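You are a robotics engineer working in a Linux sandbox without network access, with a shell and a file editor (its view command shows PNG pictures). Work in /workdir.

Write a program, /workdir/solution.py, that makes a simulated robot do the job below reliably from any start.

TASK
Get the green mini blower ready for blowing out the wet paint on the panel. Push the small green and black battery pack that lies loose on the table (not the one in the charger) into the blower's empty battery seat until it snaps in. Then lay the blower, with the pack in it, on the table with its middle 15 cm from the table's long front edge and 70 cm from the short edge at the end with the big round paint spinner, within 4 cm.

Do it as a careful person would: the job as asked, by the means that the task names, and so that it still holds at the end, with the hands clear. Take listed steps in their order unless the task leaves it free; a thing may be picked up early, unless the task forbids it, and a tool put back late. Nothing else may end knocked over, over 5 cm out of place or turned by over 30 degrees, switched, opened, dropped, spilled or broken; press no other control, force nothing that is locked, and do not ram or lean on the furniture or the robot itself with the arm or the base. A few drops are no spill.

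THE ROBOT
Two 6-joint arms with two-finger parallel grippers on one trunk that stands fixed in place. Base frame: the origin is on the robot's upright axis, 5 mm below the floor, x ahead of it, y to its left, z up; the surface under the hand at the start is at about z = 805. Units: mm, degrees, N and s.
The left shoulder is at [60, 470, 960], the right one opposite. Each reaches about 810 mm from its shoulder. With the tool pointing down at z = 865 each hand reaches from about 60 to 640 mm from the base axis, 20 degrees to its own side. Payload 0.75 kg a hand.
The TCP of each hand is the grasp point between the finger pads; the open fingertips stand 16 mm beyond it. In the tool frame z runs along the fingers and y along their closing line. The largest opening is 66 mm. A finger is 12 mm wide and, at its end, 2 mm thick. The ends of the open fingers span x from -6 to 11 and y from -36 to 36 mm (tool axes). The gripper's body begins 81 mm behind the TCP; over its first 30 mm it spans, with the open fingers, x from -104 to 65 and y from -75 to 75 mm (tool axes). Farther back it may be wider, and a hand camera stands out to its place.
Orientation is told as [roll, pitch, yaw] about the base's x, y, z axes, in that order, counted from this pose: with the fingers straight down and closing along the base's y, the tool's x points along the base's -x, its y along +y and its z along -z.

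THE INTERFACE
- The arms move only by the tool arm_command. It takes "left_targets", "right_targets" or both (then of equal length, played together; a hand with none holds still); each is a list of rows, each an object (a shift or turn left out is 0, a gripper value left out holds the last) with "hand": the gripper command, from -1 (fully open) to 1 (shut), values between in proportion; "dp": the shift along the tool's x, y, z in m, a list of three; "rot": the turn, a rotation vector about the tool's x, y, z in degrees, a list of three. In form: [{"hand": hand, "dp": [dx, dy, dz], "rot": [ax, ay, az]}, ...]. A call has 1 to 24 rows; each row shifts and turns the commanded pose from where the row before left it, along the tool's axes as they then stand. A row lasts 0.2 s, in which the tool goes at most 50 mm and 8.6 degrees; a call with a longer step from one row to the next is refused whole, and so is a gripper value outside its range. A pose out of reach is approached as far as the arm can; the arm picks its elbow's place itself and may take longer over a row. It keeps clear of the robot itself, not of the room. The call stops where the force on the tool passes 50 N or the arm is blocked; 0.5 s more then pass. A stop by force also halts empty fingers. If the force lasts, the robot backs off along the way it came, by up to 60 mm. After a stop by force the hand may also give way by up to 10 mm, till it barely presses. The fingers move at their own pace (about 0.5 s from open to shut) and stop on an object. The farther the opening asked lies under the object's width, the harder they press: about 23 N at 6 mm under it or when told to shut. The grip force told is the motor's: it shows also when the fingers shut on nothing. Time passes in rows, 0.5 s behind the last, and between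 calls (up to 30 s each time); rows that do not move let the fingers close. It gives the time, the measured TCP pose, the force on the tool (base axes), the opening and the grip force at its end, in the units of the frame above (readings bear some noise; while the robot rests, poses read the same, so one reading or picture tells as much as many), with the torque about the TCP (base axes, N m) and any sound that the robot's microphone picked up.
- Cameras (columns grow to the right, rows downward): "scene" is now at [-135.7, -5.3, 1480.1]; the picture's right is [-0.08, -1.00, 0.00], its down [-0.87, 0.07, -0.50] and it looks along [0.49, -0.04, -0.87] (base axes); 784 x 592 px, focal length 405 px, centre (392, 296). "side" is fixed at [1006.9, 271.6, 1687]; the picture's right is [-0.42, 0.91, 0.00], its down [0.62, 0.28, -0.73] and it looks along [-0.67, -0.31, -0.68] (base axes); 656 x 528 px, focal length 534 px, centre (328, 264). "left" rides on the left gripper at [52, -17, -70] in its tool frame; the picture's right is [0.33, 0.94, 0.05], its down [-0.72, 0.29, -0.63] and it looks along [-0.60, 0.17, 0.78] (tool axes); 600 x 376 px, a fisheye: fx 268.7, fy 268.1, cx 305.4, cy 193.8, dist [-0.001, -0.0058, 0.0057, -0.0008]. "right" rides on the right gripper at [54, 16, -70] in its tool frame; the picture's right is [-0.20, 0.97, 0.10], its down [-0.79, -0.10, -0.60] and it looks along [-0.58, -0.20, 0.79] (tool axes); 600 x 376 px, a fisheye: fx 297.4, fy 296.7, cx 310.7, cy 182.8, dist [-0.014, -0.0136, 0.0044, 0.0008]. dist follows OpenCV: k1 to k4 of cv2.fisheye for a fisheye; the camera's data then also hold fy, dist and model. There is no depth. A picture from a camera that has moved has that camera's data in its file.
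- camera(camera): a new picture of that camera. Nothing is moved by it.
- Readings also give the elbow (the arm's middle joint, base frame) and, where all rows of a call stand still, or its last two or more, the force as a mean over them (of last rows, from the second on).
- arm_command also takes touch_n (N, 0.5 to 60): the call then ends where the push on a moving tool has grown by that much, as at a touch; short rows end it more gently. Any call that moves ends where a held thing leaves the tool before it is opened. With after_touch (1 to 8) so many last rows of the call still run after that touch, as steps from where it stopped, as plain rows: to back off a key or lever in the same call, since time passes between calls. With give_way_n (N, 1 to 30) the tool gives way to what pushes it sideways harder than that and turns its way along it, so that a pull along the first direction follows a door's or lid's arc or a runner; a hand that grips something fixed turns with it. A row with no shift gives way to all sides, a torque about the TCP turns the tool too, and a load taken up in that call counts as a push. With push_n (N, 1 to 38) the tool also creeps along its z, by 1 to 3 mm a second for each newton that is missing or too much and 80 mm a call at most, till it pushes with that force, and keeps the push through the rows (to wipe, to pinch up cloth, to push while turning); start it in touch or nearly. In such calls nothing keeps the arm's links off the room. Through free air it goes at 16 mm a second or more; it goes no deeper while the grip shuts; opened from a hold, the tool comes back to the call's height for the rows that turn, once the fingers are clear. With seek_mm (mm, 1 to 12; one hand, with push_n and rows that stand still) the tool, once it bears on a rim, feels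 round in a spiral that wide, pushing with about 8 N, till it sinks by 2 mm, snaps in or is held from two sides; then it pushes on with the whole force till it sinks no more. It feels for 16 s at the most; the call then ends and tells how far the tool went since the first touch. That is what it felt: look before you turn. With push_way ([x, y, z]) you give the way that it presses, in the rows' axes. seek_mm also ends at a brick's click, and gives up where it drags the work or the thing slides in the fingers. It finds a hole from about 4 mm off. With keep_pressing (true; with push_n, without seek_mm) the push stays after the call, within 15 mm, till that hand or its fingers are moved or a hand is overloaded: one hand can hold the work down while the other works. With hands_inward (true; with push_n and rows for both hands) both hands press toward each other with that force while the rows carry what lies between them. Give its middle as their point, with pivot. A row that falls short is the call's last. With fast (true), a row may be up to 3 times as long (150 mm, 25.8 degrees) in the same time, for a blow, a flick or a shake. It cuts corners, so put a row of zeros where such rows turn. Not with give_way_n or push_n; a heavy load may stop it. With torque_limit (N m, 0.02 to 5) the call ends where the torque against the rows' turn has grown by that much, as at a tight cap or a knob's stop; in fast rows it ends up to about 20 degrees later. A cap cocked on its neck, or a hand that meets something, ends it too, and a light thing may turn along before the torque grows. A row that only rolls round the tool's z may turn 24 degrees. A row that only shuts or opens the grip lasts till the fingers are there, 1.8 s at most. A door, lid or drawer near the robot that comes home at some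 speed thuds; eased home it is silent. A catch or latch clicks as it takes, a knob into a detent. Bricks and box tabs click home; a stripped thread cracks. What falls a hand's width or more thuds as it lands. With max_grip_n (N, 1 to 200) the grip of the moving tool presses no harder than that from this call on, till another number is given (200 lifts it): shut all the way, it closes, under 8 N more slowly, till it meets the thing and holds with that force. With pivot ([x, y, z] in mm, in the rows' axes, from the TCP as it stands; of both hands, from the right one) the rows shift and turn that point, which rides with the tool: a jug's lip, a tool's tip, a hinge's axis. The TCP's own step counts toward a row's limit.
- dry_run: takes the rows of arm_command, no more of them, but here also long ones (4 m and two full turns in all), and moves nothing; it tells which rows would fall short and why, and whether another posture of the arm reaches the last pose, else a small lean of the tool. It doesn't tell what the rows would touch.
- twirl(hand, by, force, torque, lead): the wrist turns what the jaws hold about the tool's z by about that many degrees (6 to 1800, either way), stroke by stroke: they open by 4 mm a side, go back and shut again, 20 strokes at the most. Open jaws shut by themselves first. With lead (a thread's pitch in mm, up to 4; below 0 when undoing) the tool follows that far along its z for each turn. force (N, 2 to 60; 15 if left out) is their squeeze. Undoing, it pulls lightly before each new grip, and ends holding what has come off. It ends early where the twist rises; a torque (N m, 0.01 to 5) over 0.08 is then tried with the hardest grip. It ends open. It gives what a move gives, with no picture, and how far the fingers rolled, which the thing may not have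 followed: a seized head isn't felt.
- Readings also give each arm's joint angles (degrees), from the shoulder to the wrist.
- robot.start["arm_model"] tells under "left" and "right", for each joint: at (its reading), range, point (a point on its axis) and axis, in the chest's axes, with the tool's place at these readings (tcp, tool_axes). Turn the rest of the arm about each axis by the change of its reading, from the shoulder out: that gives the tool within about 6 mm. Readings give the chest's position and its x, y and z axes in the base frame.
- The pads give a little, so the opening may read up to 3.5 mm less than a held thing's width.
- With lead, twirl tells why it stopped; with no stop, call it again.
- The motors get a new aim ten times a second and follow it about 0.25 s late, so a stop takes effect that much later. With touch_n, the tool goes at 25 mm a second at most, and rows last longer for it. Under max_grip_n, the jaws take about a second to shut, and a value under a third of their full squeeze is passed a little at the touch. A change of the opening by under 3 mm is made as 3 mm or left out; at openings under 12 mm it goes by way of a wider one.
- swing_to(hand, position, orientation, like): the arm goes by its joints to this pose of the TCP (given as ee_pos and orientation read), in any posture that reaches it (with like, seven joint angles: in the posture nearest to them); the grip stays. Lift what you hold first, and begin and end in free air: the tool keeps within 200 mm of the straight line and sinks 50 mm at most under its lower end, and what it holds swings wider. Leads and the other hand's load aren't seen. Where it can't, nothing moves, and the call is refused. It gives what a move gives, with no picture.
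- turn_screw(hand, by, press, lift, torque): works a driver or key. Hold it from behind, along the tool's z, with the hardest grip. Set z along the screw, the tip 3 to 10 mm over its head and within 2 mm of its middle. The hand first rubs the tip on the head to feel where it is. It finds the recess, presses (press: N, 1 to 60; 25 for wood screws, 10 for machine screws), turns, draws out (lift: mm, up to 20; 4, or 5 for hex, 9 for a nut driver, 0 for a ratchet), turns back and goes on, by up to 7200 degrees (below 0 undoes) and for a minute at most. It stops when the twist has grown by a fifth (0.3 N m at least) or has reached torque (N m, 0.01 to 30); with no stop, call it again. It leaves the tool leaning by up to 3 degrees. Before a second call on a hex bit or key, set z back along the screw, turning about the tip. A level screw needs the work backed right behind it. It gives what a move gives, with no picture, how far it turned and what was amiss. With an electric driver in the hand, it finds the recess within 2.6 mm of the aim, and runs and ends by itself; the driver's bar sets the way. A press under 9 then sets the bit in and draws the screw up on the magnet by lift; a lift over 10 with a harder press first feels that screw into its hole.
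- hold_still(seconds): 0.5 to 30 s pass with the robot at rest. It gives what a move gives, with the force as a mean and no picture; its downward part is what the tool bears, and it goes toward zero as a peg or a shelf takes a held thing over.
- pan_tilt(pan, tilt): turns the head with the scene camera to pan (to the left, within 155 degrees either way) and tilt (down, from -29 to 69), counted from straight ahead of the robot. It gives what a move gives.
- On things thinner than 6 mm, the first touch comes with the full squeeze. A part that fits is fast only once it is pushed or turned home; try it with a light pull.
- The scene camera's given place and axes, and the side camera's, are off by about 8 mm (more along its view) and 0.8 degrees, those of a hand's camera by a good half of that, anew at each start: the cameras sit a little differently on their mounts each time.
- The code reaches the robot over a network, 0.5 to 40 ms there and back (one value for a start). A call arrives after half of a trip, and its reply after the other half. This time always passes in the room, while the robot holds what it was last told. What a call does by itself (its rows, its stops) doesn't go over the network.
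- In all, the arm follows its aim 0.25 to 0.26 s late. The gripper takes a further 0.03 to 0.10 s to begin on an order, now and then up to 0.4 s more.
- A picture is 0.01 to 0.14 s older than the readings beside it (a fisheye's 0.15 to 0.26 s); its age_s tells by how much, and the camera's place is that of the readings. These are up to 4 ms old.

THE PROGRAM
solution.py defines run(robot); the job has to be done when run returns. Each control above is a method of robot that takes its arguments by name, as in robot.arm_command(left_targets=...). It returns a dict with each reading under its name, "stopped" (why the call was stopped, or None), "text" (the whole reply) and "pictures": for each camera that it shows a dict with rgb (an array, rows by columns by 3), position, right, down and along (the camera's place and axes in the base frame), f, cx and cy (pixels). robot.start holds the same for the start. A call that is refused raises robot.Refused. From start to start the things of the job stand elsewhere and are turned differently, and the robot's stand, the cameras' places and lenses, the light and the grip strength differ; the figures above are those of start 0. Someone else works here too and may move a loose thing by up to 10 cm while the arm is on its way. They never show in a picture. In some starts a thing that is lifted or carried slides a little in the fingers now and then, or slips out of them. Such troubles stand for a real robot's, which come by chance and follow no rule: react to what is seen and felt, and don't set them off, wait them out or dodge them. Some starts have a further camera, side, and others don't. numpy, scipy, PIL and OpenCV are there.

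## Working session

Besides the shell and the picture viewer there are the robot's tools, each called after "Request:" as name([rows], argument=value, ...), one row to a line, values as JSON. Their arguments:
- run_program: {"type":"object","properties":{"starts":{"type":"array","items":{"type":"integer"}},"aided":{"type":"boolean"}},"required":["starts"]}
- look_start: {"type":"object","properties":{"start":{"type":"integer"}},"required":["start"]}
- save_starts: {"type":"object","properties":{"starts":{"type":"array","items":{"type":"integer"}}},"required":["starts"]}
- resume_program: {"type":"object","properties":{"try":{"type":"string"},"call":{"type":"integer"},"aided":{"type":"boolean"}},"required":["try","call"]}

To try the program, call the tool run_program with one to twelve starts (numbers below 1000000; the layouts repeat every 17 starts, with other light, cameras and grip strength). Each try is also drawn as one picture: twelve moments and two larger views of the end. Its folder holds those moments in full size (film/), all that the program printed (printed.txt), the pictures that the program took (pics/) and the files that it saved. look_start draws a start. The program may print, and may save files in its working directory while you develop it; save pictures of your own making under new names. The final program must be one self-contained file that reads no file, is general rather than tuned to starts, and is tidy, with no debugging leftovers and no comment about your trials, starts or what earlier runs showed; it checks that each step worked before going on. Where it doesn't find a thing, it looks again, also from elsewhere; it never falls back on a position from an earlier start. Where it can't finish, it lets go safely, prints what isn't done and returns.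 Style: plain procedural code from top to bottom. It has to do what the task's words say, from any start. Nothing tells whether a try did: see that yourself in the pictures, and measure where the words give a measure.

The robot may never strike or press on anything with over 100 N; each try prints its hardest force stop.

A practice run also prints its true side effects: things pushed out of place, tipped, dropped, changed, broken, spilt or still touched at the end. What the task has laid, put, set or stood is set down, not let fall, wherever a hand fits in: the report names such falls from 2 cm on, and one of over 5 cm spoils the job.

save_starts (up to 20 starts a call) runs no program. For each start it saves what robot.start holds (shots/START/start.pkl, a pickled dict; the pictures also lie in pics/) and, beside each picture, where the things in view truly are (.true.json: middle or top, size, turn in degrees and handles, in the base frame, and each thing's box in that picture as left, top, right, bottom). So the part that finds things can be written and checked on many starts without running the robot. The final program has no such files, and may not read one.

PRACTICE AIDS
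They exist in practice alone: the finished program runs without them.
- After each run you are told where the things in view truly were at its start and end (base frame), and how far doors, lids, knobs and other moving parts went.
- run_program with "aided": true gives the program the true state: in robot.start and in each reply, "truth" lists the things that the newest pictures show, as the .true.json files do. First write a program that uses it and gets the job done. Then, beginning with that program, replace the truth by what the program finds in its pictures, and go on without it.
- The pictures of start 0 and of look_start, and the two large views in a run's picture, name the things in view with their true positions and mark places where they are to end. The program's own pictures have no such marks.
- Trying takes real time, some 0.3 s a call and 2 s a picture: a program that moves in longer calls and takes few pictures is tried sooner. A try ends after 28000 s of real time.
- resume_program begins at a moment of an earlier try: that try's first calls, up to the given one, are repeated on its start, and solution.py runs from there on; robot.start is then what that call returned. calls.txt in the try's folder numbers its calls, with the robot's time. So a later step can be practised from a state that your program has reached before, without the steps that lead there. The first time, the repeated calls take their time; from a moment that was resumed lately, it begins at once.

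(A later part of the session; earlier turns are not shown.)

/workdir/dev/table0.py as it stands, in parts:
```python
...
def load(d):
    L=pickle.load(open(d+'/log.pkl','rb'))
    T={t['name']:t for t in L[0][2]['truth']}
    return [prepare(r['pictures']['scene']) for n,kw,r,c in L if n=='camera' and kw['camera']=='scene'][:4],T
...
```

Request:
run_program(starts=[0], aided=true)

```text
start 0: the program crashed; ended at 22 s after 18 calls; force stops 0; side effects: none; picture: runs/007_start0/film.png
truly, at the start (base frame, mm): mini blower middle [357.0, -77.0, 835.0], turned 133.0 degrees; pouring table front top [369.0, -52.0, 805.0], turned -86.0 degrees; battery pack middle [403.0, -230.0, 826.0], turned -60.0 degrees; blower switch middle [344.0, -126.0, 859.0], turned to 8.0 degrees (shut 8.0, open -8.0); blower impeller middle [375.0, -102.0, 860.0], turned to -0.0 degrees (shut 0.0, open 360.0); crimson paint pot middle [627.0, -363.0, 829.0], turned -26.0 degrees; crimson paint lid middle [627.0, -363.0, 810.0], turned -26.0 degrees; white paint cup middle [621.0, -519.0, 855.0], turned -86.0 degrees; bottle cap middle [569.0, 365.0, 982.0], turned -114.0 degrees; thin white paint pot middle [724.0, -354.0, 830.0], turned 44.0 degrees; thin white paint lid middle [724.0, -354.0, 810.0], turned 44.0 degrees; pouring medium bottle middle [569.0, 365.0, 896.0], turned -114.0 degrees; mixing cup middle [744.0, -452.0, 847.0], turned -103.0 degrees; magenta paint pot middle [787.0, -335.0, 831.0], turned -152.0 degrees; magenta paint lid middle [787.0, -335.0, 810.0], turned -152.0 degrees; wet painted panel middle [740.0, 25.0, 822.0], turned -103.0 degrees
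truly, at the end (base frame, mm): mini blower middle [358.0, -77.0, 835.0], turned 133.0 degrees; pouring table front top [369.0, -52.0, 805.0], turned -86.0 degrees; blower impeller middle [375.0, -102.0, 860.0], turned to -0.0 degrees (shut 0.0, open 360.0); blower switch middle [344.0, -126.0, 859.0], turned to 8.0 degrees (shut 8.0, open -8.0); battery pack middle [364.0, -164.0, 813.0], turned 53.0 degrees; crimson paint pot middle [627.0, -363.0, 829.0], turned -26.0 degrees; crimson paint lid middle [627.0, -363.0, 810.0], turned -26.0 degrees; thin white paint pot middle [724.0, -354.0, 830.0], turned 44.0 degrees; thin white paint lid middle [724.0, -354.0, 810.0], turned 44.0 degrees; wet painted panel middle [740.0, 25.0, 822.0], turned -103.0 degrees; white paint cup middle [621.0, -519.0, 855.0], turned -86.0 degrees; magenta paint pot middle [787.0, -335.0, 831.0], turned -152.0 degrees; magenta paint lid middle [787.0, -335.0, 810.0], turned -152.0 degrees; bottle cap middle [569.0, 365.0, 982.0], turned -114.0 degrees; mixing cup middle [744.0, -452.0, 847.0], turned -103.0 degrees
truly, parts that move: blower switch turns from 8 (shut) to -8 (open) degrees: 8 at the start, 8 to 8 on the way, 8 at the end; blower impeller turns from 0 (shut) to 360 (open) degrees: -0 at the start, -0 to -0 on the way, -0 at the end
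left 1.0
right 1.0
[[  34.9   33.7   88.9   -0.    57.4    4.9]
 [  48.1   50.8   57.1    0.    72.1 -174.9]]
110 move err [-1.7  2.1 -2.6] [ 0.1 -0.4  0.2] | 0.73 [ 403.  -235.5  803.9] [ -0.    0.  -62.9] skew [ 0.2 -2.2  0. ] | err [-4.1  7.2 -3.7] [ 0.9 -2.4 -2.7]
45 move err [ 1.4 -1.1  1.5] [ 0.1  0.  -0.1] | 0.95 [ 403.6 -235.5  805.3] [ -0.    0.  -62.7] skew [ 0.4 -2.8 -0. ] | err [ 1.9 -0.7  2.9] [ 0.2 -0.5  0.1]
22 move err [-0.8 -0.7  0.1] [ 0.  -0.3 -0.4] | 0.99 [ 403.6 -235.6  804.7] [ -0.    0.  -62.8] skew [ 0.4 -3.  -0. ] | err [-0.9 -0.7 -0.5] [ 0.1 -0.6 -0.5]
14 move err [-0.5 -0.2 -0.6] [0.1 0.1 0.4] | 1.00 [ 403.9 -235.3  805.4] [ -0.    0.  -62.9] skew [ 0.5 -3.1 -0. ] | err [-0.1 -0.2  0.1] [0.1 0.  0.2]
0 move err [-0.2 -0.5 -0.5] [0.1 0.  0.3] | 1.00 [ 403.7 -235.7  805.1] [  0.    0.  -62.9] skew [ 0.3 -3.1  0. ] | err [-0.6 -0.3 -0.7] [0.2 0.1 0.3]
14 shut [407.8, -233.4, 853.8] F [5.4, 3.2, 7.8] gap 41.0 23.1 None []
shut 0.98 in hand [-0.2 -0.3  0.3] [0.5 0.4 0.1]
16 up [408.9, -234.0, 925.7] F [-0.8, -1.3, -8.0] gap 41.0 22.9 None []
up 0.98 in hand [-0.1 -0.2  0.1] [0.6 0.3 0. ]
Traceback (most recent call last):
  File "solution.py", line 540, in run
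    try: main(robot)
         ~~~~^^^^^^^
  File "solution.py", line 521, in main
    if i==0: follow(job,h,[tg],20)
             ~~~~~~^^^^^^^^^^^^^^^
  File "solution.py", line 413, in follow
    raise Setback(f"the {hand} arm was stopped ({stopped})")
<run_path>.Setback: the right arm was stopped (stopped in row 13 (right hand): the held thing left the tool; the commanded pose is now the measured one)
```

View /workdir/runs/007_start0/film.png

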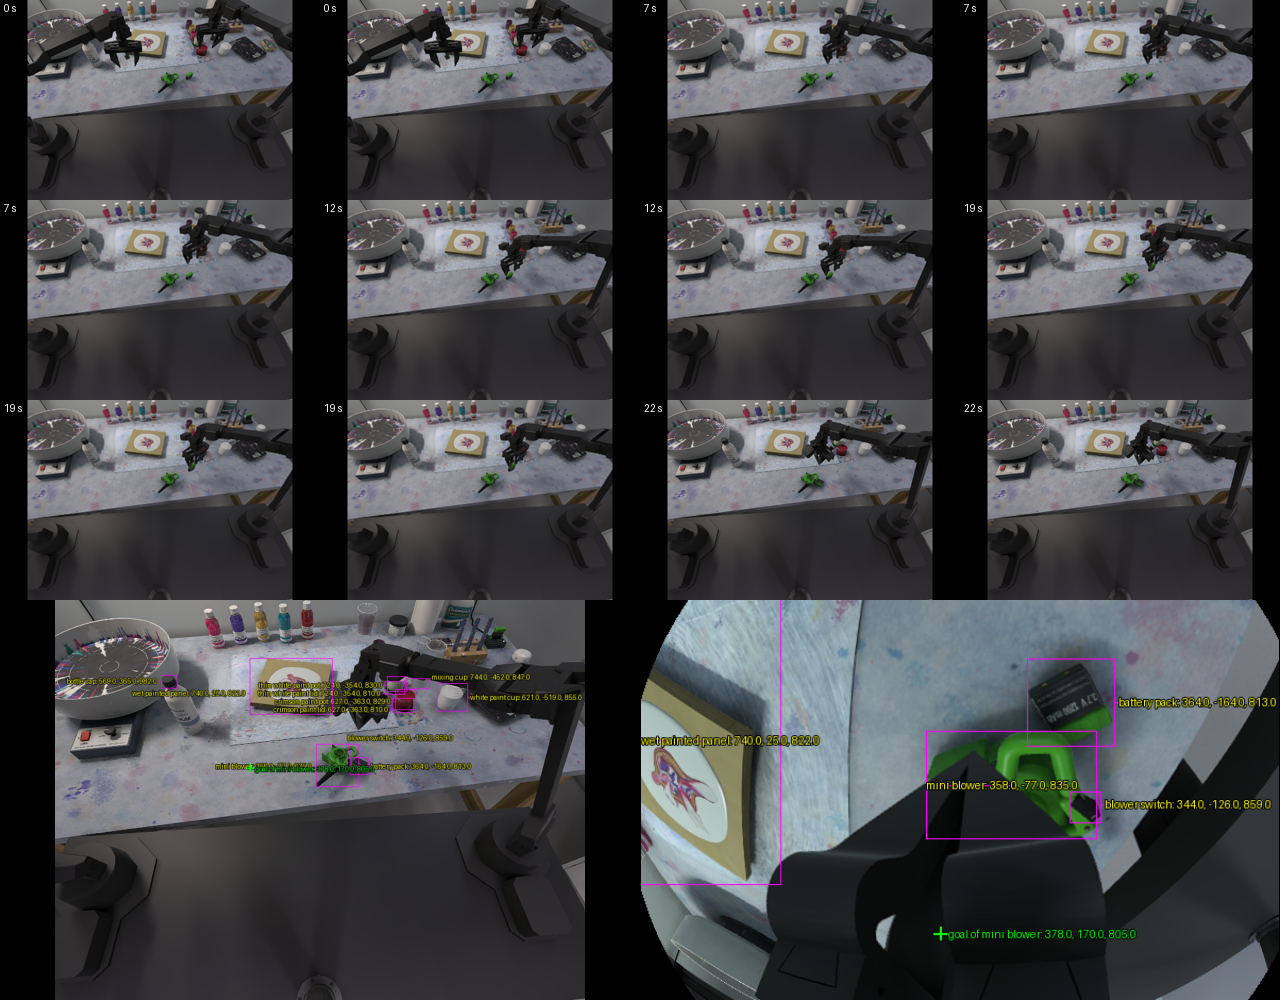

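View /workdir/runs/007_start0/sheet0.jpg

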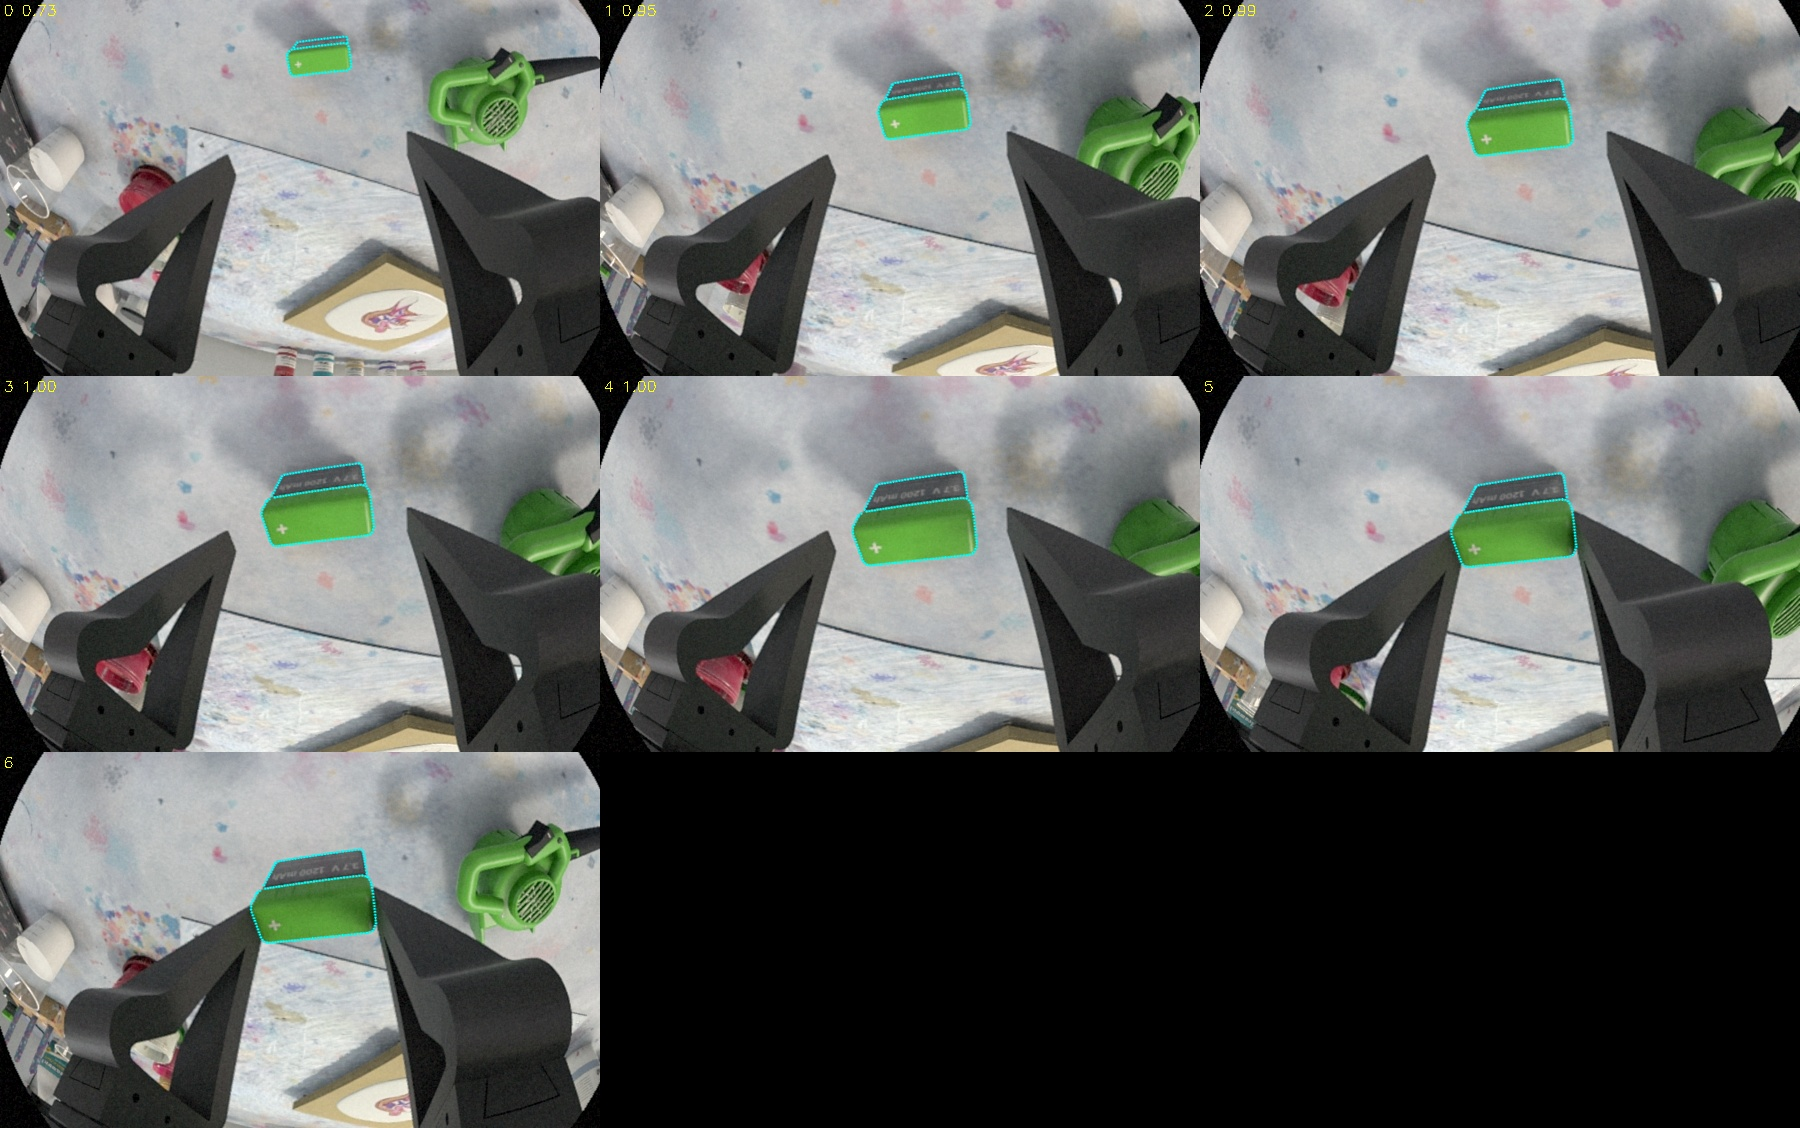

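```bash
cd /workdir && cat runs/007_start0/calls.txt | cut -c1-200 | tail -6; python3 -c "
import pickle,numpy as np
L=pickle.load(open('runs/007_start0/log.pkl','rb'))
print(L[-1][2]['text'][:1500]); print([k for k in L[-1][2]])
for r in L[-1][1]['right_targets'][:4]: print(r)
"
```

```text
13 13.9 s camera
14 15.3 s arm_command
15 15.3 s camera
16 18.7 s arm_command
17 18.7 s camera
18 22.2 s arm_command
t: 22.2
left_ee_pos: [192.1, 443.3, 1194.0]
left_orientation: [-1.0, -1.4, 0.0]
left_ft_force: [-0.6, -0.2, -3.2]
left_moment: [-0.03, -0.04, 0.02]
left_finger_gap: 66.0
left_grip_force: 0.1
left_joint angles: [10.4, -35.8, 0.0, 94.6, 0.8, 119.7, 10.7]
left_elbow: [-65.1, 493.1, 1238.1]
right_ee_pos: [419.8, -163.6, 928.2]
right_orientation: [2.9, -1.4, 117.4]
right_ft_force: [-2.1, -0.8, -0.8]
right_moment: [-0.1, 0.08, -0.01]
right_finger_gap: 0.0
right_grip_force: 17.3
right_joint angles: [39.6, 27.2, 0.0, 76.7, 2.0, 78.6, -78.3]
right_elbow: [206.2, -349.0, 1200.0]
right joints allow a turn about the tool's z of: [250.0, -90.0]
chest position: [0.0, 0.0, 960.1]
chest axes: [[1.0, 0.0, 0.0], [0.0, 1.0, 0.0], [0.0, 0.0, 1.0]]
head pan, tilt: [-4.3, 60.3]
stopped in row 13 (right hand): the held thing left the tool; the commanded pose is now the measured one
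['stopped', 'text', 't', 'left_ee_pos', 'left_orientation', 'left_ft_force', 'left_moment', 'left_finger_gap', 'left_grip_force', 'left_joint angles', 'left_elbow', 'right_ee_pos', 'right_orientation', 'right_ft_force', 'right_moment', 'right_finger_gap', 'right_grip_force', 'right_joint angles', 'right_elbow', "right joints allow a turn about the tool's z of", 'chest position', 'chest axes', 'head pan, tilt', 'stopped in row 13 (right hand)', 'truth', 'pictures']
{'dp': [0.0006735415356050111, 0.00029692831323887956, 0.01502591022471927], 'rot': [-0.19607479617245882, 1.9980013360012252, -0.2371185352865194]}
{'dp': [-0.0043266453716338735, 0.004893647962458374, -0.0005827624257914295], 'rot': [-0.01255421738754956, -0.004314620284585447, -8.145267392775875]}
{'dp': [-0.004878074520920024, 0.004330263634159905, -0.0005267526109379333], 'rot': [-0.012190189573838515, -0.005534973533597203, -8.145979349314254]}
{'dp': [-0.005356452125368704, 0.0037054397616592496, -0.00047092782582046767], 'rot': [-0.011708933475061146, -0.006738351126315646, -8.146692102051405]}
```

Request:
run_program(starts=[17,4,7], aided=true)

```text
start 17: the program ran to its end; ended at 60 s after 53 calls; force stops 0; side effects: none; picture: runs/008_start17/film.png
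truly, at the start (base frame, mm): mini blower middle [357.0, -77.0, 835.0], turned 133.0 degrees; pouring table front top [369.0, -52.0, 805.0], turned -86.0 degrees; blower switch middle [344.0, -126.0, 859.0], turned to 8.0 degrees (shut 8.0, open -8.0); blower impeller middle [375.0, -102.0, 860.0], turned to -0.0 degrees (shut 0.0, open 360.0); battery pack middle [403.0, -230.0, 826.0], turned -60.0 degrees; bottle cap middle [569.0, 365.0, 982.0], turned -114.0 degrees; pouring medium bottle middle [569.0, 365.0, 896.0], turned -114.0 degrees
truly, at the end (base frame, mm): mini blower middle [357.0, -77.0, 835.0], turned 133.0 degrees; pouring table front top [369.0, -52.0, 805.0], turned -86.0 degrees; blower impeller middle [375.0, -102.0, 860.0], turned to -0.0 degrees (shut 0.0, open 360.0); battery pack middle [413.0, -77.0, 834.0], turned 133.0 degrees; blower switch middle [344.0, -126.0, 859.0], turned to 8.0 degrees (shut 8.0, open -8.0); wet painted panel middle [740.0, 25.0, 822.0], turned -103.0 degrees; crimson paint pot middle [627.0, -363.0, 829.0], turned -26.0 degrees; crimson paint lid middle [627.0, -363.0, 810.0], turned -26.0 degrees; thin white paint pot middle [724.0, -354.0, 830.0], turned 44.0 degrees; thin white paint lid middle [724.0, -354.0, 810.0], turned 44.0 degrees; bottle cap middle [569.0, 365.0, 982.0], turned -114.0 degrees
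truly, parts that move: blower switch turns from 8 (shut) to -8 (open) degrees: 8 at the start, 8 to 8 on the way, 8 at the end; blower impeller turns from 0 (shut) to 360 (open) degrees: -0 at the start, -0 to -0 on the way, -0 at the end
.4  0.1 -0.1]
45 0.86 [ 377.3 -107.2  804.2] [ -0.    0.  130.3] [ 0.9 -1.9 -0. ] pack in seat [-0.2  0.4 44.4] [ 0.2 -0.3  0.2]
23  [413.0, -88.3, 892.9] F [3.2, 2.2, 5.9] gap 41.0 21.3 None []
over 0.38 in hand [ 0.1 -0.2  0.4] [ 0.  -0.1 -0.2]
35 0.89 [ 377.1 -106.9  804.1] [ -0.    0.  130.4] [ 1.1 -1.8 -0. ] pack in seat [-1.3 -0.4 33.3] [ 0.2 -0.1 -0.3]
25  [411.9, -87.9, 888.6] F [2.0, 0.8, 4.3] gap 41.0 20.7 None []
over 0.41 in hand [ 0.  -0.2  0.6] [ 0.3 -0.3 -0.3]
29 0.91 [ 377.4 -106.9  804.5] [  0.   -0.  130.4] [ 1.  -1.8 -0. ] pack in seat [-0.1  0.3 28.6] [ 0.1 -0.   0.6]
27  [411.8, -87.9, 881.9] F [3.4, 2.9, 4.6] gap 41.0 21.3 None []
over 0.37 in hand [-0.5 -1.   1.3] [-0.4 -0.1 -0.3]
22 0.88 [ 377.1 -107.3  804.4] [ -0.    0.  130.3] [ 1.  -1.8 -0. ] pack in seat [ 0.2 -0.1 22. ] [-0.  -0.1  0.3]
29  [412.5, -87.4, 877.2] F [6.2, 5.1, 9.9] gap 41.0 21.1 None []
over 0.62 in hand [-0.2 -6.7  1.9] [-10.3  -0.7  -0.5]
15 0.86 [ 377.5 -106.9  804.5] [  0.   -0.  130.5] [ 0.9 -1.9 -0. ] pack in seat [-0.2 -0.8 17.3] [-0.4  0.   0.1]
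31 push [412.6, -87.2, 876.9] F [3.8, 3.1, 11.7] gap 41.0 21.2 None []
32 push [413.1, -87.0, 876.3] F [6.3, 3.9, 12.3] gap 41.0 20.8 None []
33 push [412.8, -87.1, 873.2] F [3.9, 2.7, 7.6] gap 41.0 21.0 None []
34 push [412.9, -87.1, 870.8] F [2.2, 3.4, 8.0] gap 41.0 21.0 None []
35 push [412.9, -87.0, 870.5] F [0.9, -0.3, 10.0] gap 41.0 20.8 None []
36 push [413.0, -87.2, 869.8] F [5.8, 5.7, 12.7] gap 41.0 21.2 None []
37 push [413.0, -87.1, 869.6] F [4.7, 5.1, 14.7] gap 41.0 20.6 None []
38 push [413.3, -86.8, 869.3] F [5.7, 3.7, 16.5] gap 41.0 21.4 None []
39 push [413.3, -86.6, 864.5] F [3.2, 2.6, 11.7] gap 41.0 21.0 None []
40 push [413.5, -86.6, 862.2] F [4.0, 2.4, 10.9] gap 41.0 20.9 None []
41 push [413.2, -86.6, 860.9] F [4.4, 4.9, 12.7] gap 41.0 21.4 None ['heard: snap']
42 push [413.3, -86.6, 860.8] F [9.0, 8.5, 17.9] gap 41.0 21.0 None []
43 push [413.3, -86.6, 860.8] F [7.8, 7.8, 18.2] gap 41.0 21.3 None []
44 push [414.0, -86.0, 860.6] F [7.1, 5.3, 19.3] gap 41.0 21.1 None ['heard: pop']
45 push [414.0, -85.9, 860.6] F [0.7, 0.3, 18.8] gap 41.0 21.2 None []
46 push [414.4, -85.6, 860.5] F [5.8, 6.7, 22.1] gap 41.0 20.8 None []
pushed 0.46 in hand [ 1.6 -1.3  1.1] [-1.7  0.  -0.1]
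pack in seat [ 1.3 -4.9  1.1] [-3.5  0.4  0. ]
48  [413.7, -86.2, 860.6] F [-4.7, -5.2, 6.4] gap 41.0 21.2 None ['heard: snap']
pack in seat [-0.3 -2.6  1.8] [ 0.1 -0.2 -0.3]
pack in seat [-0.4 -2.7  2.6] [-0.6 -0.  -0.2]

start 4: the program crashed; ended at 26 s after 18 calls; force stops 0; side effects: none; picture: runs/008_start4/film.png
truly, at the start (base frame, mm): mini blower middle [347.0, -42.0, 837.0], turned 99.0 degrees; pouring table front top [346.0, -101.0, 807.0], turned -90.0 degrees; blower switch middle [308.0, -74.0, 861.0], turned to 8.0 degrees (shut 8.0, open -8.0); blower impeller middle [348.0, -72.0, 862.0], turned to -0.0 degrees (shut 0.0, open 360.0); battery pack middle [364.0, -295.0, 828.0], turned -128.0 degrees; crimson paint pot middle [577.0, -433.0, 831.0], turned -30.0 degrees; crimson paint lid middle [577.0, -433.0, 812.0], turned -30.0 degrees
truly, at the end (base frame, mm): mini blower middle [347.0, -42.0, 837.0], turned 99.0 degrees; pouring table front top [346.0, -101.0, 807.0], turned -90.0 degrees; blower impeller middle [348.0, -72.0, 862.0], turned to -0.0 degrees (shut 0.0, open 360.0); blower switch middle [308.0, -74.0, 861.0], turned to 8.0 degrees (shut 8.0, open -8.0); battery pack middle [481.0, -283.0, 818.0], turned 18.0 degrees; wet painted panel middle [676.0, -45.0, 824.0], turned -116.0 degrees; crimson paint pot middle [577.0, -433.0, 831.0], turned -30.0 degrees; crimson paint lid middle [577.0, -433.0, 812.0], turned -30.0 degrees; thin white paint pot middle [674.0, -433.0, 832.0], turned 40.0 degrees; thin white paint lid middle [674.0, -433.0, 812.0], turned 40.0 degrees; magenta paint pot middle [739.0, -418.0, 833.0], turned -156.0 degrees; magenta paint lid middle [739.0, -418.0,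 812.0], turned -156.0 degrees
truly, parts that move: blower switch turns from 8 (shut) to -8 (open) degrees: 8 at the start, 8 to 8 on the way, 8 at the end; blower impeller turns from 0 (shut) to 360 (open) degrees: -0 at the start, -0 to -0 on the way, -0 at the end
left 0.9435483870967742
right 1.0
[[  30.5   22.2  106.6    0.    51.1 -111.5]
 [  49.8   50.1   58.    -0.    71.9   40.8]]
110 move err [-0.5 -1.5 -2.1] [0.3 0.  0. ] | 0.99 [ 363.  -291.4  804.1] [   0.    -0.  -124.8] skew [0.2 1.5 0. ] | err [ 2.5  0.6 -5.1] [-0.4 -1.3  3.2]
45 move err [ 0.4 -0.7 -1. ] [ 0.5 -0.   0.1] | 0.99 [ 364.3 -292.8  806.9] [  -0.     0.  -124.4] skew [ 0.1  1.2 -0. ] | err [-1.4 -1.   1.8] [0.6 0.3 0.5]
22 move err [-0.5 -0.   0.1] [-0.  -0.   0.2] | 1.00 [ 364.6 -293.3  807. ] [  -0.     0.  -124.4] skew [ 0.1  0.9 -0. ] | err [-1.  -0.3  0.2] [0.2 0.2 0.2]
14 move err [ 0.3  0.2 -0.6] [-0.2 -0.2 -0. ] | 1.00 [ 364.7 -293.3  806.5] [  -0.     0.  -124.2] skew [ 0.1  0.7 -0. ] | err [ 0.2  0.2 -1. ] [-0.2 -0.   0.2]
0 move err [-0.7 -0.1 -0.3] [ 0.1 -0.1  0.2] | 1.00 [ 364.5 -293.7  806.8] [  -0.     0.  -124.3] skew [ 0.   0.5 -0. ] | err [-0.8 -0.5 -0. ] [0.2 0.1 0.1]
14 shut [361.0, -290.5, 854.7] F [1.1, 2.0, 5.6] gap 40.7 33.1 None []
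shut 0.96 in hand [0.3 1.  1.5] [-0.6 -0.8 -0. ]
16 up [360.1, -292.0, 926.0] F [-0.9, 1.1, -10.7] gap 40.7 33.2 None []
up 0.96 in hand [0.4 0.8 1.6] [-0.9 -1.1  0.1]
Traceback (most recent call last):
  File "solution.py", line 540, in run
    try: main(robot)
         ~~~~^^^^^^^
  File "solution.py", line 521, in main
    if i==0: follow(job,h,[tg],20)
             ~~~~~~^^^^^^^^^^^^^^^
  File "solution.py", line 413, in follow
    raise Setback(f"the {hand} arm was stopped ({stopped})")
<run_path>.Setback: the right arm was stopped (stopped in row 14 (right hand): the held thing left the tool; the commanded pose is now the measured one)

start 7: the program ran to its end; ended at 60 s after 52 calls; force stops 0; side effects: none; picture: runs/008_start7/film.png
truly, at the start (base frame, mm): mini blower middle [382.0, -12.0, 836.0], turned 83.0 degrees; pouring table front top [378.0, -91.0, 806.0], turned -93.0 degrees; blower switch middle [335.0, -33.0, 860.0], turned to 8.0 degrees (shut 8.0, open -8.0); blower impeller middle [374.0, -42.0, 861.0], turned to -0.0 degrees (shut 0.0, open 360.0); battery pack middle [391.0, -282.0, 827.0], turned -140.0 degrees; bottle cap middle [630.0, 234.0, 988.0], turned -1.0 degrees; washing-up liquid bottle middle [630.0, 234.0, 900.0], turned -1.0 degrees; crimson paint pot middle [591.0, -435.0, 830.0], turned -33.0 degrees; crimson paint lid middle [591.0, -435.0, 811.0], turned -33.0 degrees; wet painted panel middle [727.0, -11.0, 823.0], turned -53.0 degrees
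truly, at the end (base frame, mm): mini blower middle [382.0, -12.0, 836.0], turned 84.0 degrees; pouring table front top [378.0, -91.0, 806.0], turned -93.0 degrees; blower impeller middle [375.0, -42.0, 861.0], turned to 0.0 degrees (shut 0.0, open 360.0); battery pack middle [419.0, -53.0, 835.0], turned 84.0 degrees; blower switch middle [336.0, -33.0, 860.0], turned to 8.0 degrees (shut 8.0, open -8.0); wet painted panel middle [727.0, -11.0, 823.0], turned -53.0 degrees; washing-up liquid bottle middle [630.0, 234.0, 900.0], turned -1.0 degrees; bottle cap middle [630.0, 234.0, 988.0], turned -1.0 degrees; crimson paint pot middle [591.0, -435.0, 830.0], turned -33.0 degrees; crimson paint lid middle [591.0, -435.0, 811.0], turned -33.0 degrees
truly, parts that move: blower switch turns from 8 (shut) to -8 (open) degrees: 8 at the start, 8 to 8 on the way, 8 at the end; blower impeller turns from 0 (shut) to 360 (open) degrees: -0 at the start, -0 to -0 on the way, 0 at the end
] gap 41.0 23.8 None []
over 0.83 in hand [-0.1  0.4 -5.1] [-3.2 -0.4  0.1]
45 0.96 [372.  -45.6 808.1] [ 0.  -0.  83.4] [-1.3 -3.1 -0. ] pack in seat [ 0.2 -0.3 39.6] [0.2 0.3 0.2]
22  [421.0, -58.5, 898.4] F [23.2, 24.0, 1.1] gap 41.0 23.7 None []
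over 0.79 in hand [ 0.9  0.4 -5.2] [-3.1  0.1 -0.1]
35 0.94 [372.2 -45.6 808.2] [-0.   0.  83.3] [-1.2 -3.  -0. ] pack in seat [ 0.3 -0.4 33.4] [-0.1 -0.1 -0.1]
24  [420.7, -58.5, 895.0] F [6.9, 7.5, 5.9] gap 41.0 23.9 None []
over 0.73 in hand [ 1.4  0.4 -5. ] [-3.1 -0.4  0.1]
29 0.95 [372.  -45.2 808.3] [ 0.  -0.  83.3] [-1.3 -3.  -0. ] pack in seat [-0.3 -0.4 29.9] [-0.1  0.1 -0.1]
26  [420.8, -58.9, 888.2] F [4.4, 4.9, 5.9] gap 41.0 23.7 None []
over 0.77 in hand [ 1.3  0.4 -5.2] [-3.  -0.5  0.1]
22 0.93 [372.  -45.6 808.7] [-0.  -0.  83.3] [-1.2 -2.7 -0. ] pack in seat [-0.1 -0.2 22.8] [ 0.2 -0.1 -0.1]
28  [421.0, -58.6, 879.9] F [5.5, 4.9, 5.6] gap 41.0 24.1 None []
over 0.71 in hand [ 2.4 -1.5 -3.7] [-7.2 -1.6  0.6]
15 0.92 [372.1 -45.4 808.5] [-0.  -0.  83.2] [-1.2 -2.6 -0. ] pack in seat [ 0.2 -0.2 14.6] [ 0.3 -0.2  0.2]
30 push [421.2, -58.7, 878.7] F [2.3, 3.1, 4.6] gap 41.0 24.0 None []
31 push [420.7, -58.8, 876.2] F [7.3, 7.0, 7.4] gap 41.0 24.3 None []
32 push [420.7, -58.9, 874.4] F [7.1, 5.7, 6.0] gap 41.0 22.9 None []
33 push [420.7, -58.8, 873.9] F [1.7, 2.2, 6.0] gap 41.0 24.2 None []
34 push [420.8, -58.7, 872.6] F [-3.1, -3.7, 9.2] gap 41.0 24.0 None []
35 push [420.8, -58.6, 872.6] F [3.4, 3.2, 10.2] gap 41.0 24.5 None []
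36 push [421.6, -58.7, 872.1] F [14.6, 12.6, 14.7] gap 41.0 23.9 None []
37 push [421.7, -58.7, 872.1] F [13.0, 12.8, 17.8] gap 41.0 24.0 None []
38 push [421.7, -58.7, 872.0] F [12.0, 10.9, 19.6] gap 41.0 24.2 None []
39 push [422.1, -58.4, 871.8] F [12.5, 10.8, 20.5] gap 41.0 23.8 None []
40 push [422.1, -58.4, 871.7] F [5.1, 2.1, 18.5] gap 41.0 24.3 None []
41 push [422.4, -58.3, 871.7] F [6.1, 4.1, 19.4] gap 41.0 23.6 None []
42 push [422.4, -58.2, 871.7] F [-1.2, -4.0, 18.7] gap 41.0 24.0 None []
43 push [422.9, -58.0, 871.6] F [9.4, 7.9, 24.9] gap 41.0 23.6 None []
44 push [423.0, -57.9, 871.6] F [8.4, 7.4, 24.5] gap 41.0 24.2 None []
45 push [423.2, -57.6, 871.5] F [9.7, 7.9, 27.3] gap 41.0 23.8 None []
pushed 0.70 in hand [ 1.8 -1.5 -2.5] [-8.3 -1.4  0.6]
pack in seat [ 3.4 -4.6  4.8] [-7.4 -2.1  0.6]
47  [423.1, -57.7, 871.6] F [-13.4, -14.4, 6.5] gap 41.0 23.8 None []
pack in seat [ 2.1 -0.9  3. ] [-0.1 -0.1 -0.5]
pack in seat [ 1.2 -2.4  4.2] [-1.9 -0.3 -0.2]
```

View /workdir/runs/008_start17/sheet1.jpg

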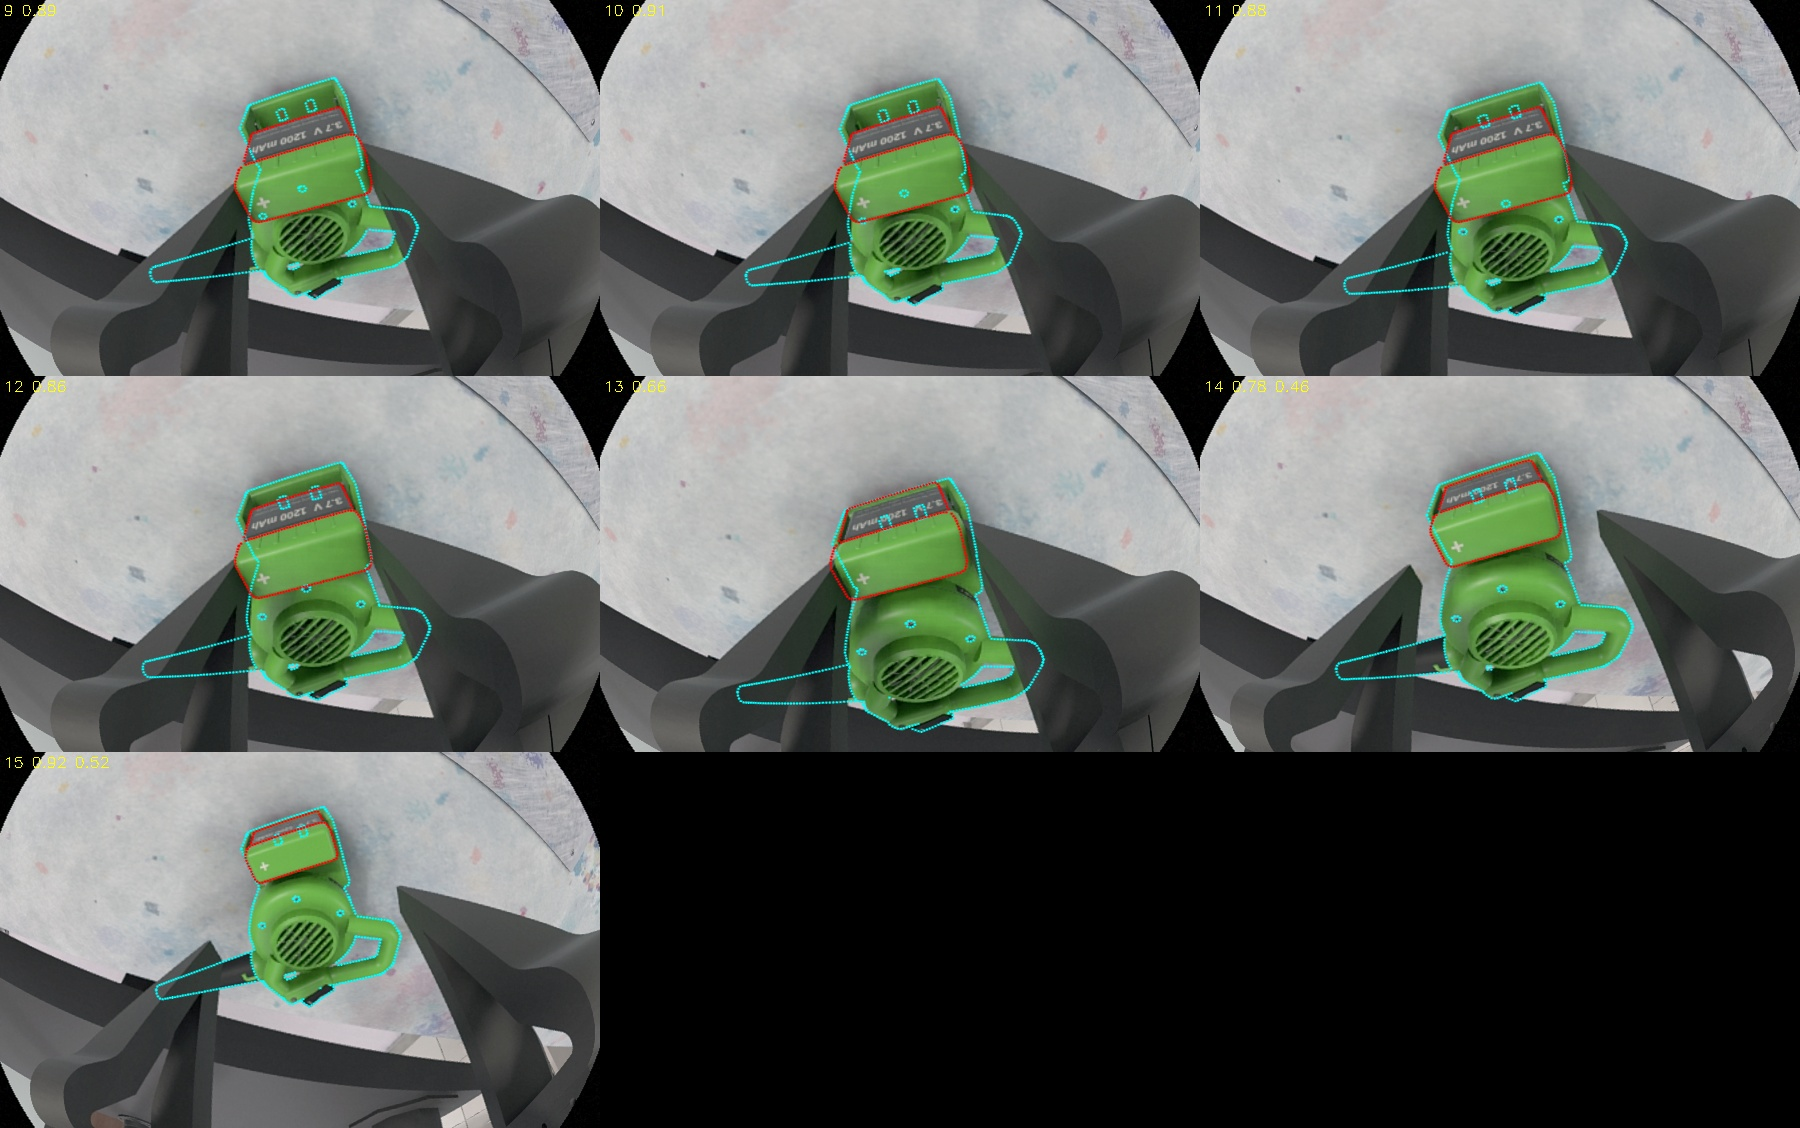

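View /workdir/runs/008_start7/sheet1.jpg

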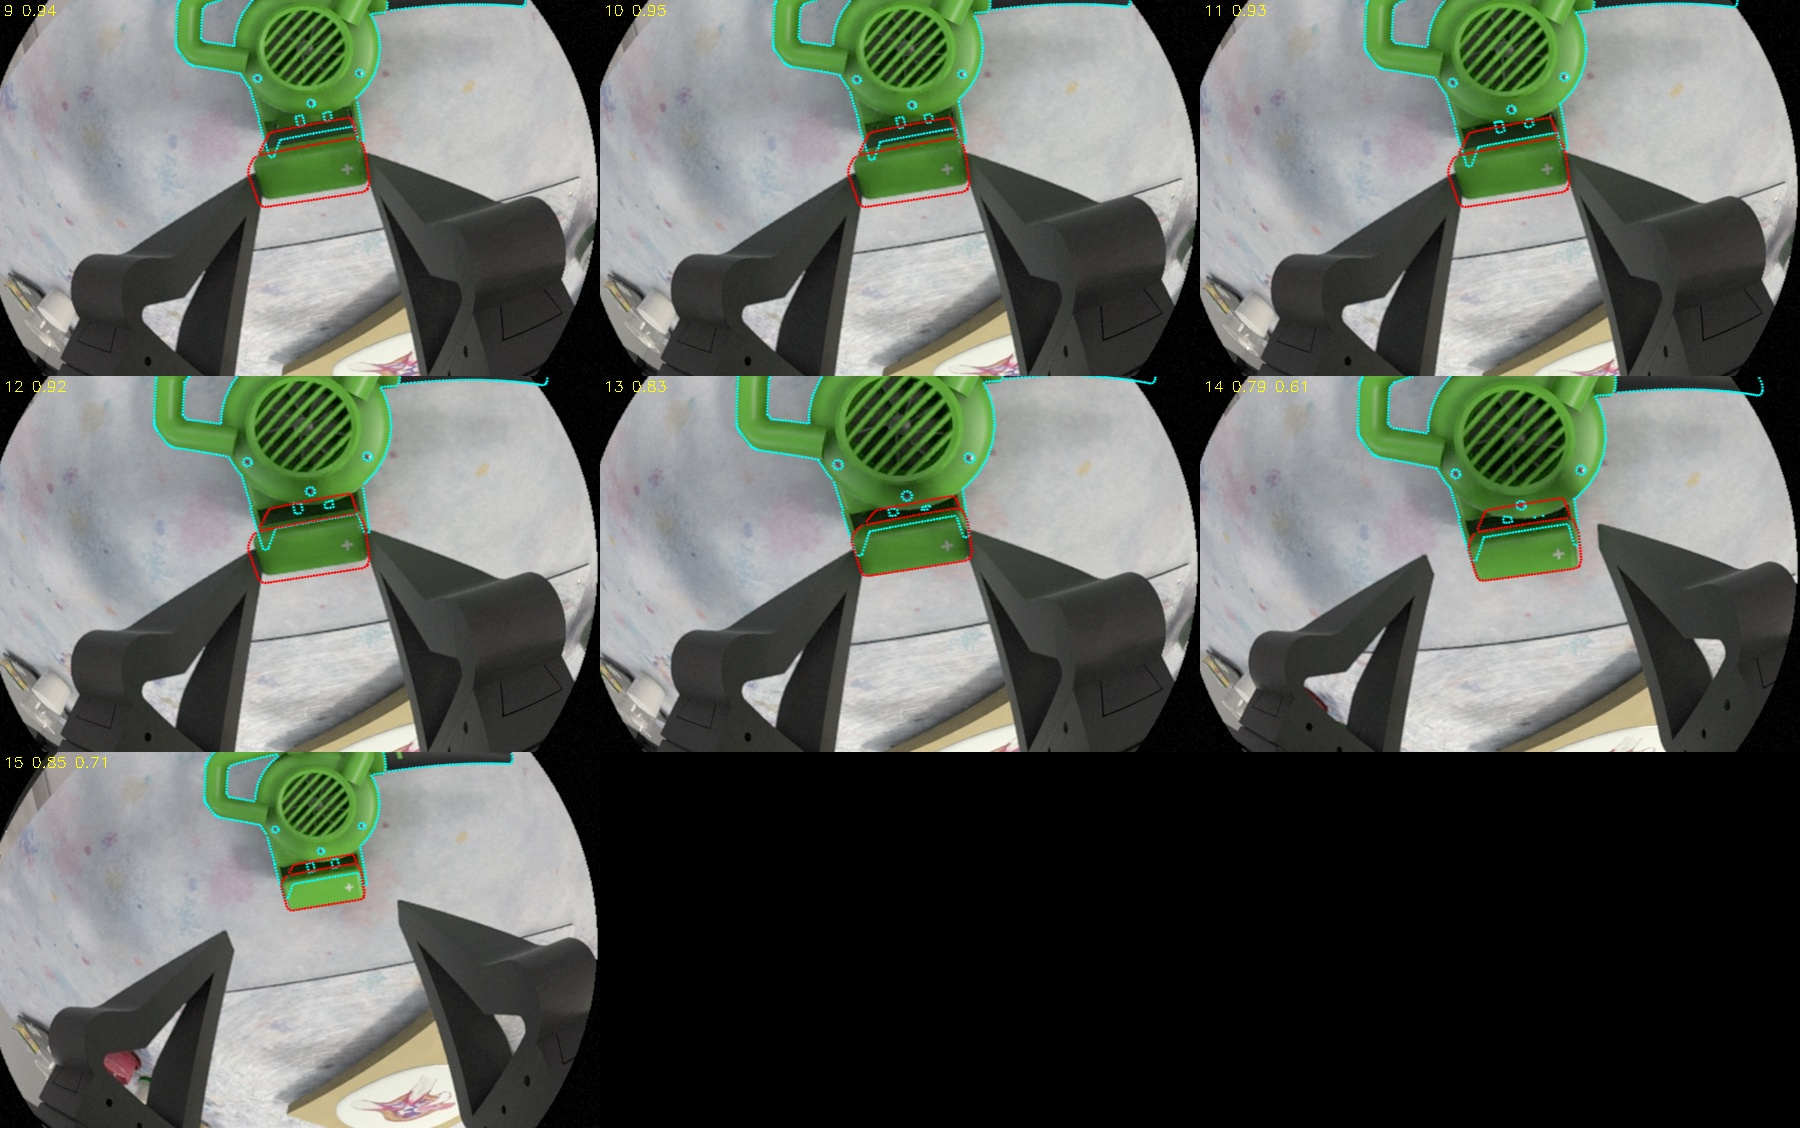

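```bash
cd /workdir && sed -n 3,20p runs/008_start7/printed.txt | cut -c1-150; python3 -c "
import pickle,numpy as np
for s in (17,7):
  L=pickle.load(open(f'runs/008_start{s}/log.pkl','rb'))
  for i,(n,k,r) in enumerate(L):
    if 'right_ee_pos' in r: z=r['right_ee_pos']
    if n=='camera' and i>12: print(i,z,[(t['centre'],t['tilt'],t['foot_top_z']) for t in r['truth'] if t['name']=='battery pack'])
    if 'heard' in r['text']: print([k for k in r if 'hear' in k], r.get('heard'))
"
```

```text
[[ 30.2  27.   99.5   0.   53.5 -99.8]
 [ 49.   56.9  45.6  -0.   77.5  56. ]]
110 move err [ 0.9 -1.7 -2.3] [ 0.4  0.1 -0.1] | 1.00 [ 387.5 -280.8  804.3] [  -0.     0.  -140.1] skew [-1.5 -2.2  0. ] | err [ 4.1 -3.6 -3.9] [ 1.1
45 move err [-0.7 -1.4 -0.6] [ 0.2 -0.  -0.1] | 1.00 [ 389.3 -282.9  806.9] [  -0.     0.  -140.4] skew [-1.5 -2.3 -0. ] | err [-3.5 -1.3  1.9] [ 0.2 
22 move err [-0.1 -0.3 -1. ] [0.2 0.  0.1] | 1.00 [ 389.5 -283.3  807.1] [  -0.     0.  -140.7] skew [-1.6 -2.4 -0. ] | err [-0.5 -0.4 -0.7] [ 0.2  0.
14 move err [-0.2 -0.  -0.2] [ 0.1  0.2 -0.2] | 1.00 [ 389.8 -283.6  806.7] [   0.     0.  -140.7] skew [-1.6 -2.4  0. ] | err [-0.7  0.1 -0.7] [ 0.1 
0 move err [-0.7  1.5  0.4] [-0.6 -0.1  0.1] | 1.00 [ 390.1 -284.   806.9] [  -0.     0.  -140.8] skew [-1.6 -2.6 -0. ] | err [-1.1  1.4  0.6] [-0.4  
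14 shut [386.4, -281.0, 854.0] F [6.7, 3.3, 9.4] gap 41.0 24.0 None []
shut 0.98 in hand [0.1 1.4 2.2] [-0.6 -0.4  0.2]
16 up [386.0, -282.2, 927.1] F [-1.1, -1.5, -9.6] gap 41.0 23.9 None []
up 0.93 in hand [-0.   0.9 -0.9] [-2.  -0.6  0.2]
18  [423.0, -53.9, 923.8] F [-22.1, -24.7, -6.3] gap 41.0 23.7 None []
over 0.88 in hand [-0.3  0.4 -4.9] [-3.3 -0.2  0. ]
65 0.81 [372.  -45.8 807.9] [ 0.   0.  83.7] [-1.2 -3.2 -0. ] pack in seat [ 4.9 -2.2 59.1] [-0.2  0.  -0.4]
20  [420.9, -58.2, 904.5] F [23.0, 24.4, 1.0] gap 41.0 23.8 None []
over 0.83 in hand [-0.1  0.4 -5.1] [-3.2 -0.4  0.1]
45 0.96 [372.  -45.6 808.1] [ 0.  -0.  83.4] [-1.3 -3.1 -0. ] pack in seat [ 0.2 -0.3 39.6] [0.2 0.3 0.2]
22  [421.0, -58.5, 898.4] F [23.2, 24.0, 1.1] gap 41.0 23.7 None []
13 [407.4, -233.4, 853.4] [([403.0, -230.0, 826.0], 0, [805.0, 847.0])]
15 [407.0, -232.9, 853.2] [([403.0, -229.0, 826.0], 0, [805.0, 847.0])]
17 [406.2, -233.9, 924.3] [([402.0, -231.0, 897.0], 0, [876.0, 918.0])]
20 [407.9, -80.7, 924.9] [([407.0, -72.0, 897.0], 1, [876.0, 919.0])]
22 [412.0, -88.5, 904.1] [([411.0, -79.0, 877.0], 0, [856.0, 898.0])]
24 [413.0, -88.3, 892.9] [([413.0, -79.0, 866.0], 0, [845.0, 887.0])]
26 [411.9, -87.9, 888.6] [([412.0, -79.0, 861.0], 0, [840.0, 882.0])]
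28 [411.8, -87.9, 881.9] [([412.0, -78.0, 855.0], 0, [834.0, 876.0])]
30 [412.5, -87.4, 877.2] [([412.0, -78.0, 850.0], 1, [829.0, 871.0])]
['heard'] snap
['heard'] pop
47 [414.4, -85.6, 860.5] [([414.0, -76.0, 834.0], 0, [813.0, 855.0])]
['heard'] snap
51 [409.4, -89.9, 871.5] [([413.0, -77.0, 834.0], 0, [813.0, 855.0])]
53 [409.4, -90.2, 919.7] [([413.0, -77.0, 834.0], 0, [813.0, 855.0])]
13 [385.8, -281.0, 854.4] [([391.0, -282.0, 827.0], 0, [806.0, 848.0])]
15 [386.4, -281.0, 854.0] [([390.0, -283.0, 827.0], 0, [806.0, 848.0])]
17 [386.0, -282.2, 927.1] [([390.0, -285.0, 896.0], 1, [875.0, 917.0])]
19 [423.0, -53.9, 923.8] [([419.0, -50.0, 886.0], 2, [864.0, 908.0])]
21 [420.9, -58.2, 904.5] [([417.0, -55.0, 867.0], 2, [845.0, 889.0])]
23 [421.0, -58.5, 898.4] [([417.0, -55.0, 861.0], 2, [839.0, 882.0])]
25 [420.7, -58.5, 895.0] [([417.0, -55.0, 857.0], 2, [836.0, 879.0])]
27 [420.8, -58.9, 888.2] [([417.0, -55.0, 850.0], 2, [829.0, 872.0])]
29 [421.0, -58.6, 879.9] [([417.0, -55.0, 842.0], 1, [821.0, 864.0])]
46 [423.2, -57.6, 871.5] [([419.0, -53.0, 835.0], 0, [814.0, 856.0])]
50 [417.6, -60.0, 874.8] [([419.0, -53.0, 835.0], 0, [814.0, 856.0])]
52 [417.9, -58.8, 920.0] [([419.0, -53.0, 835.0], 0, [814.0, 856.0])]
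```

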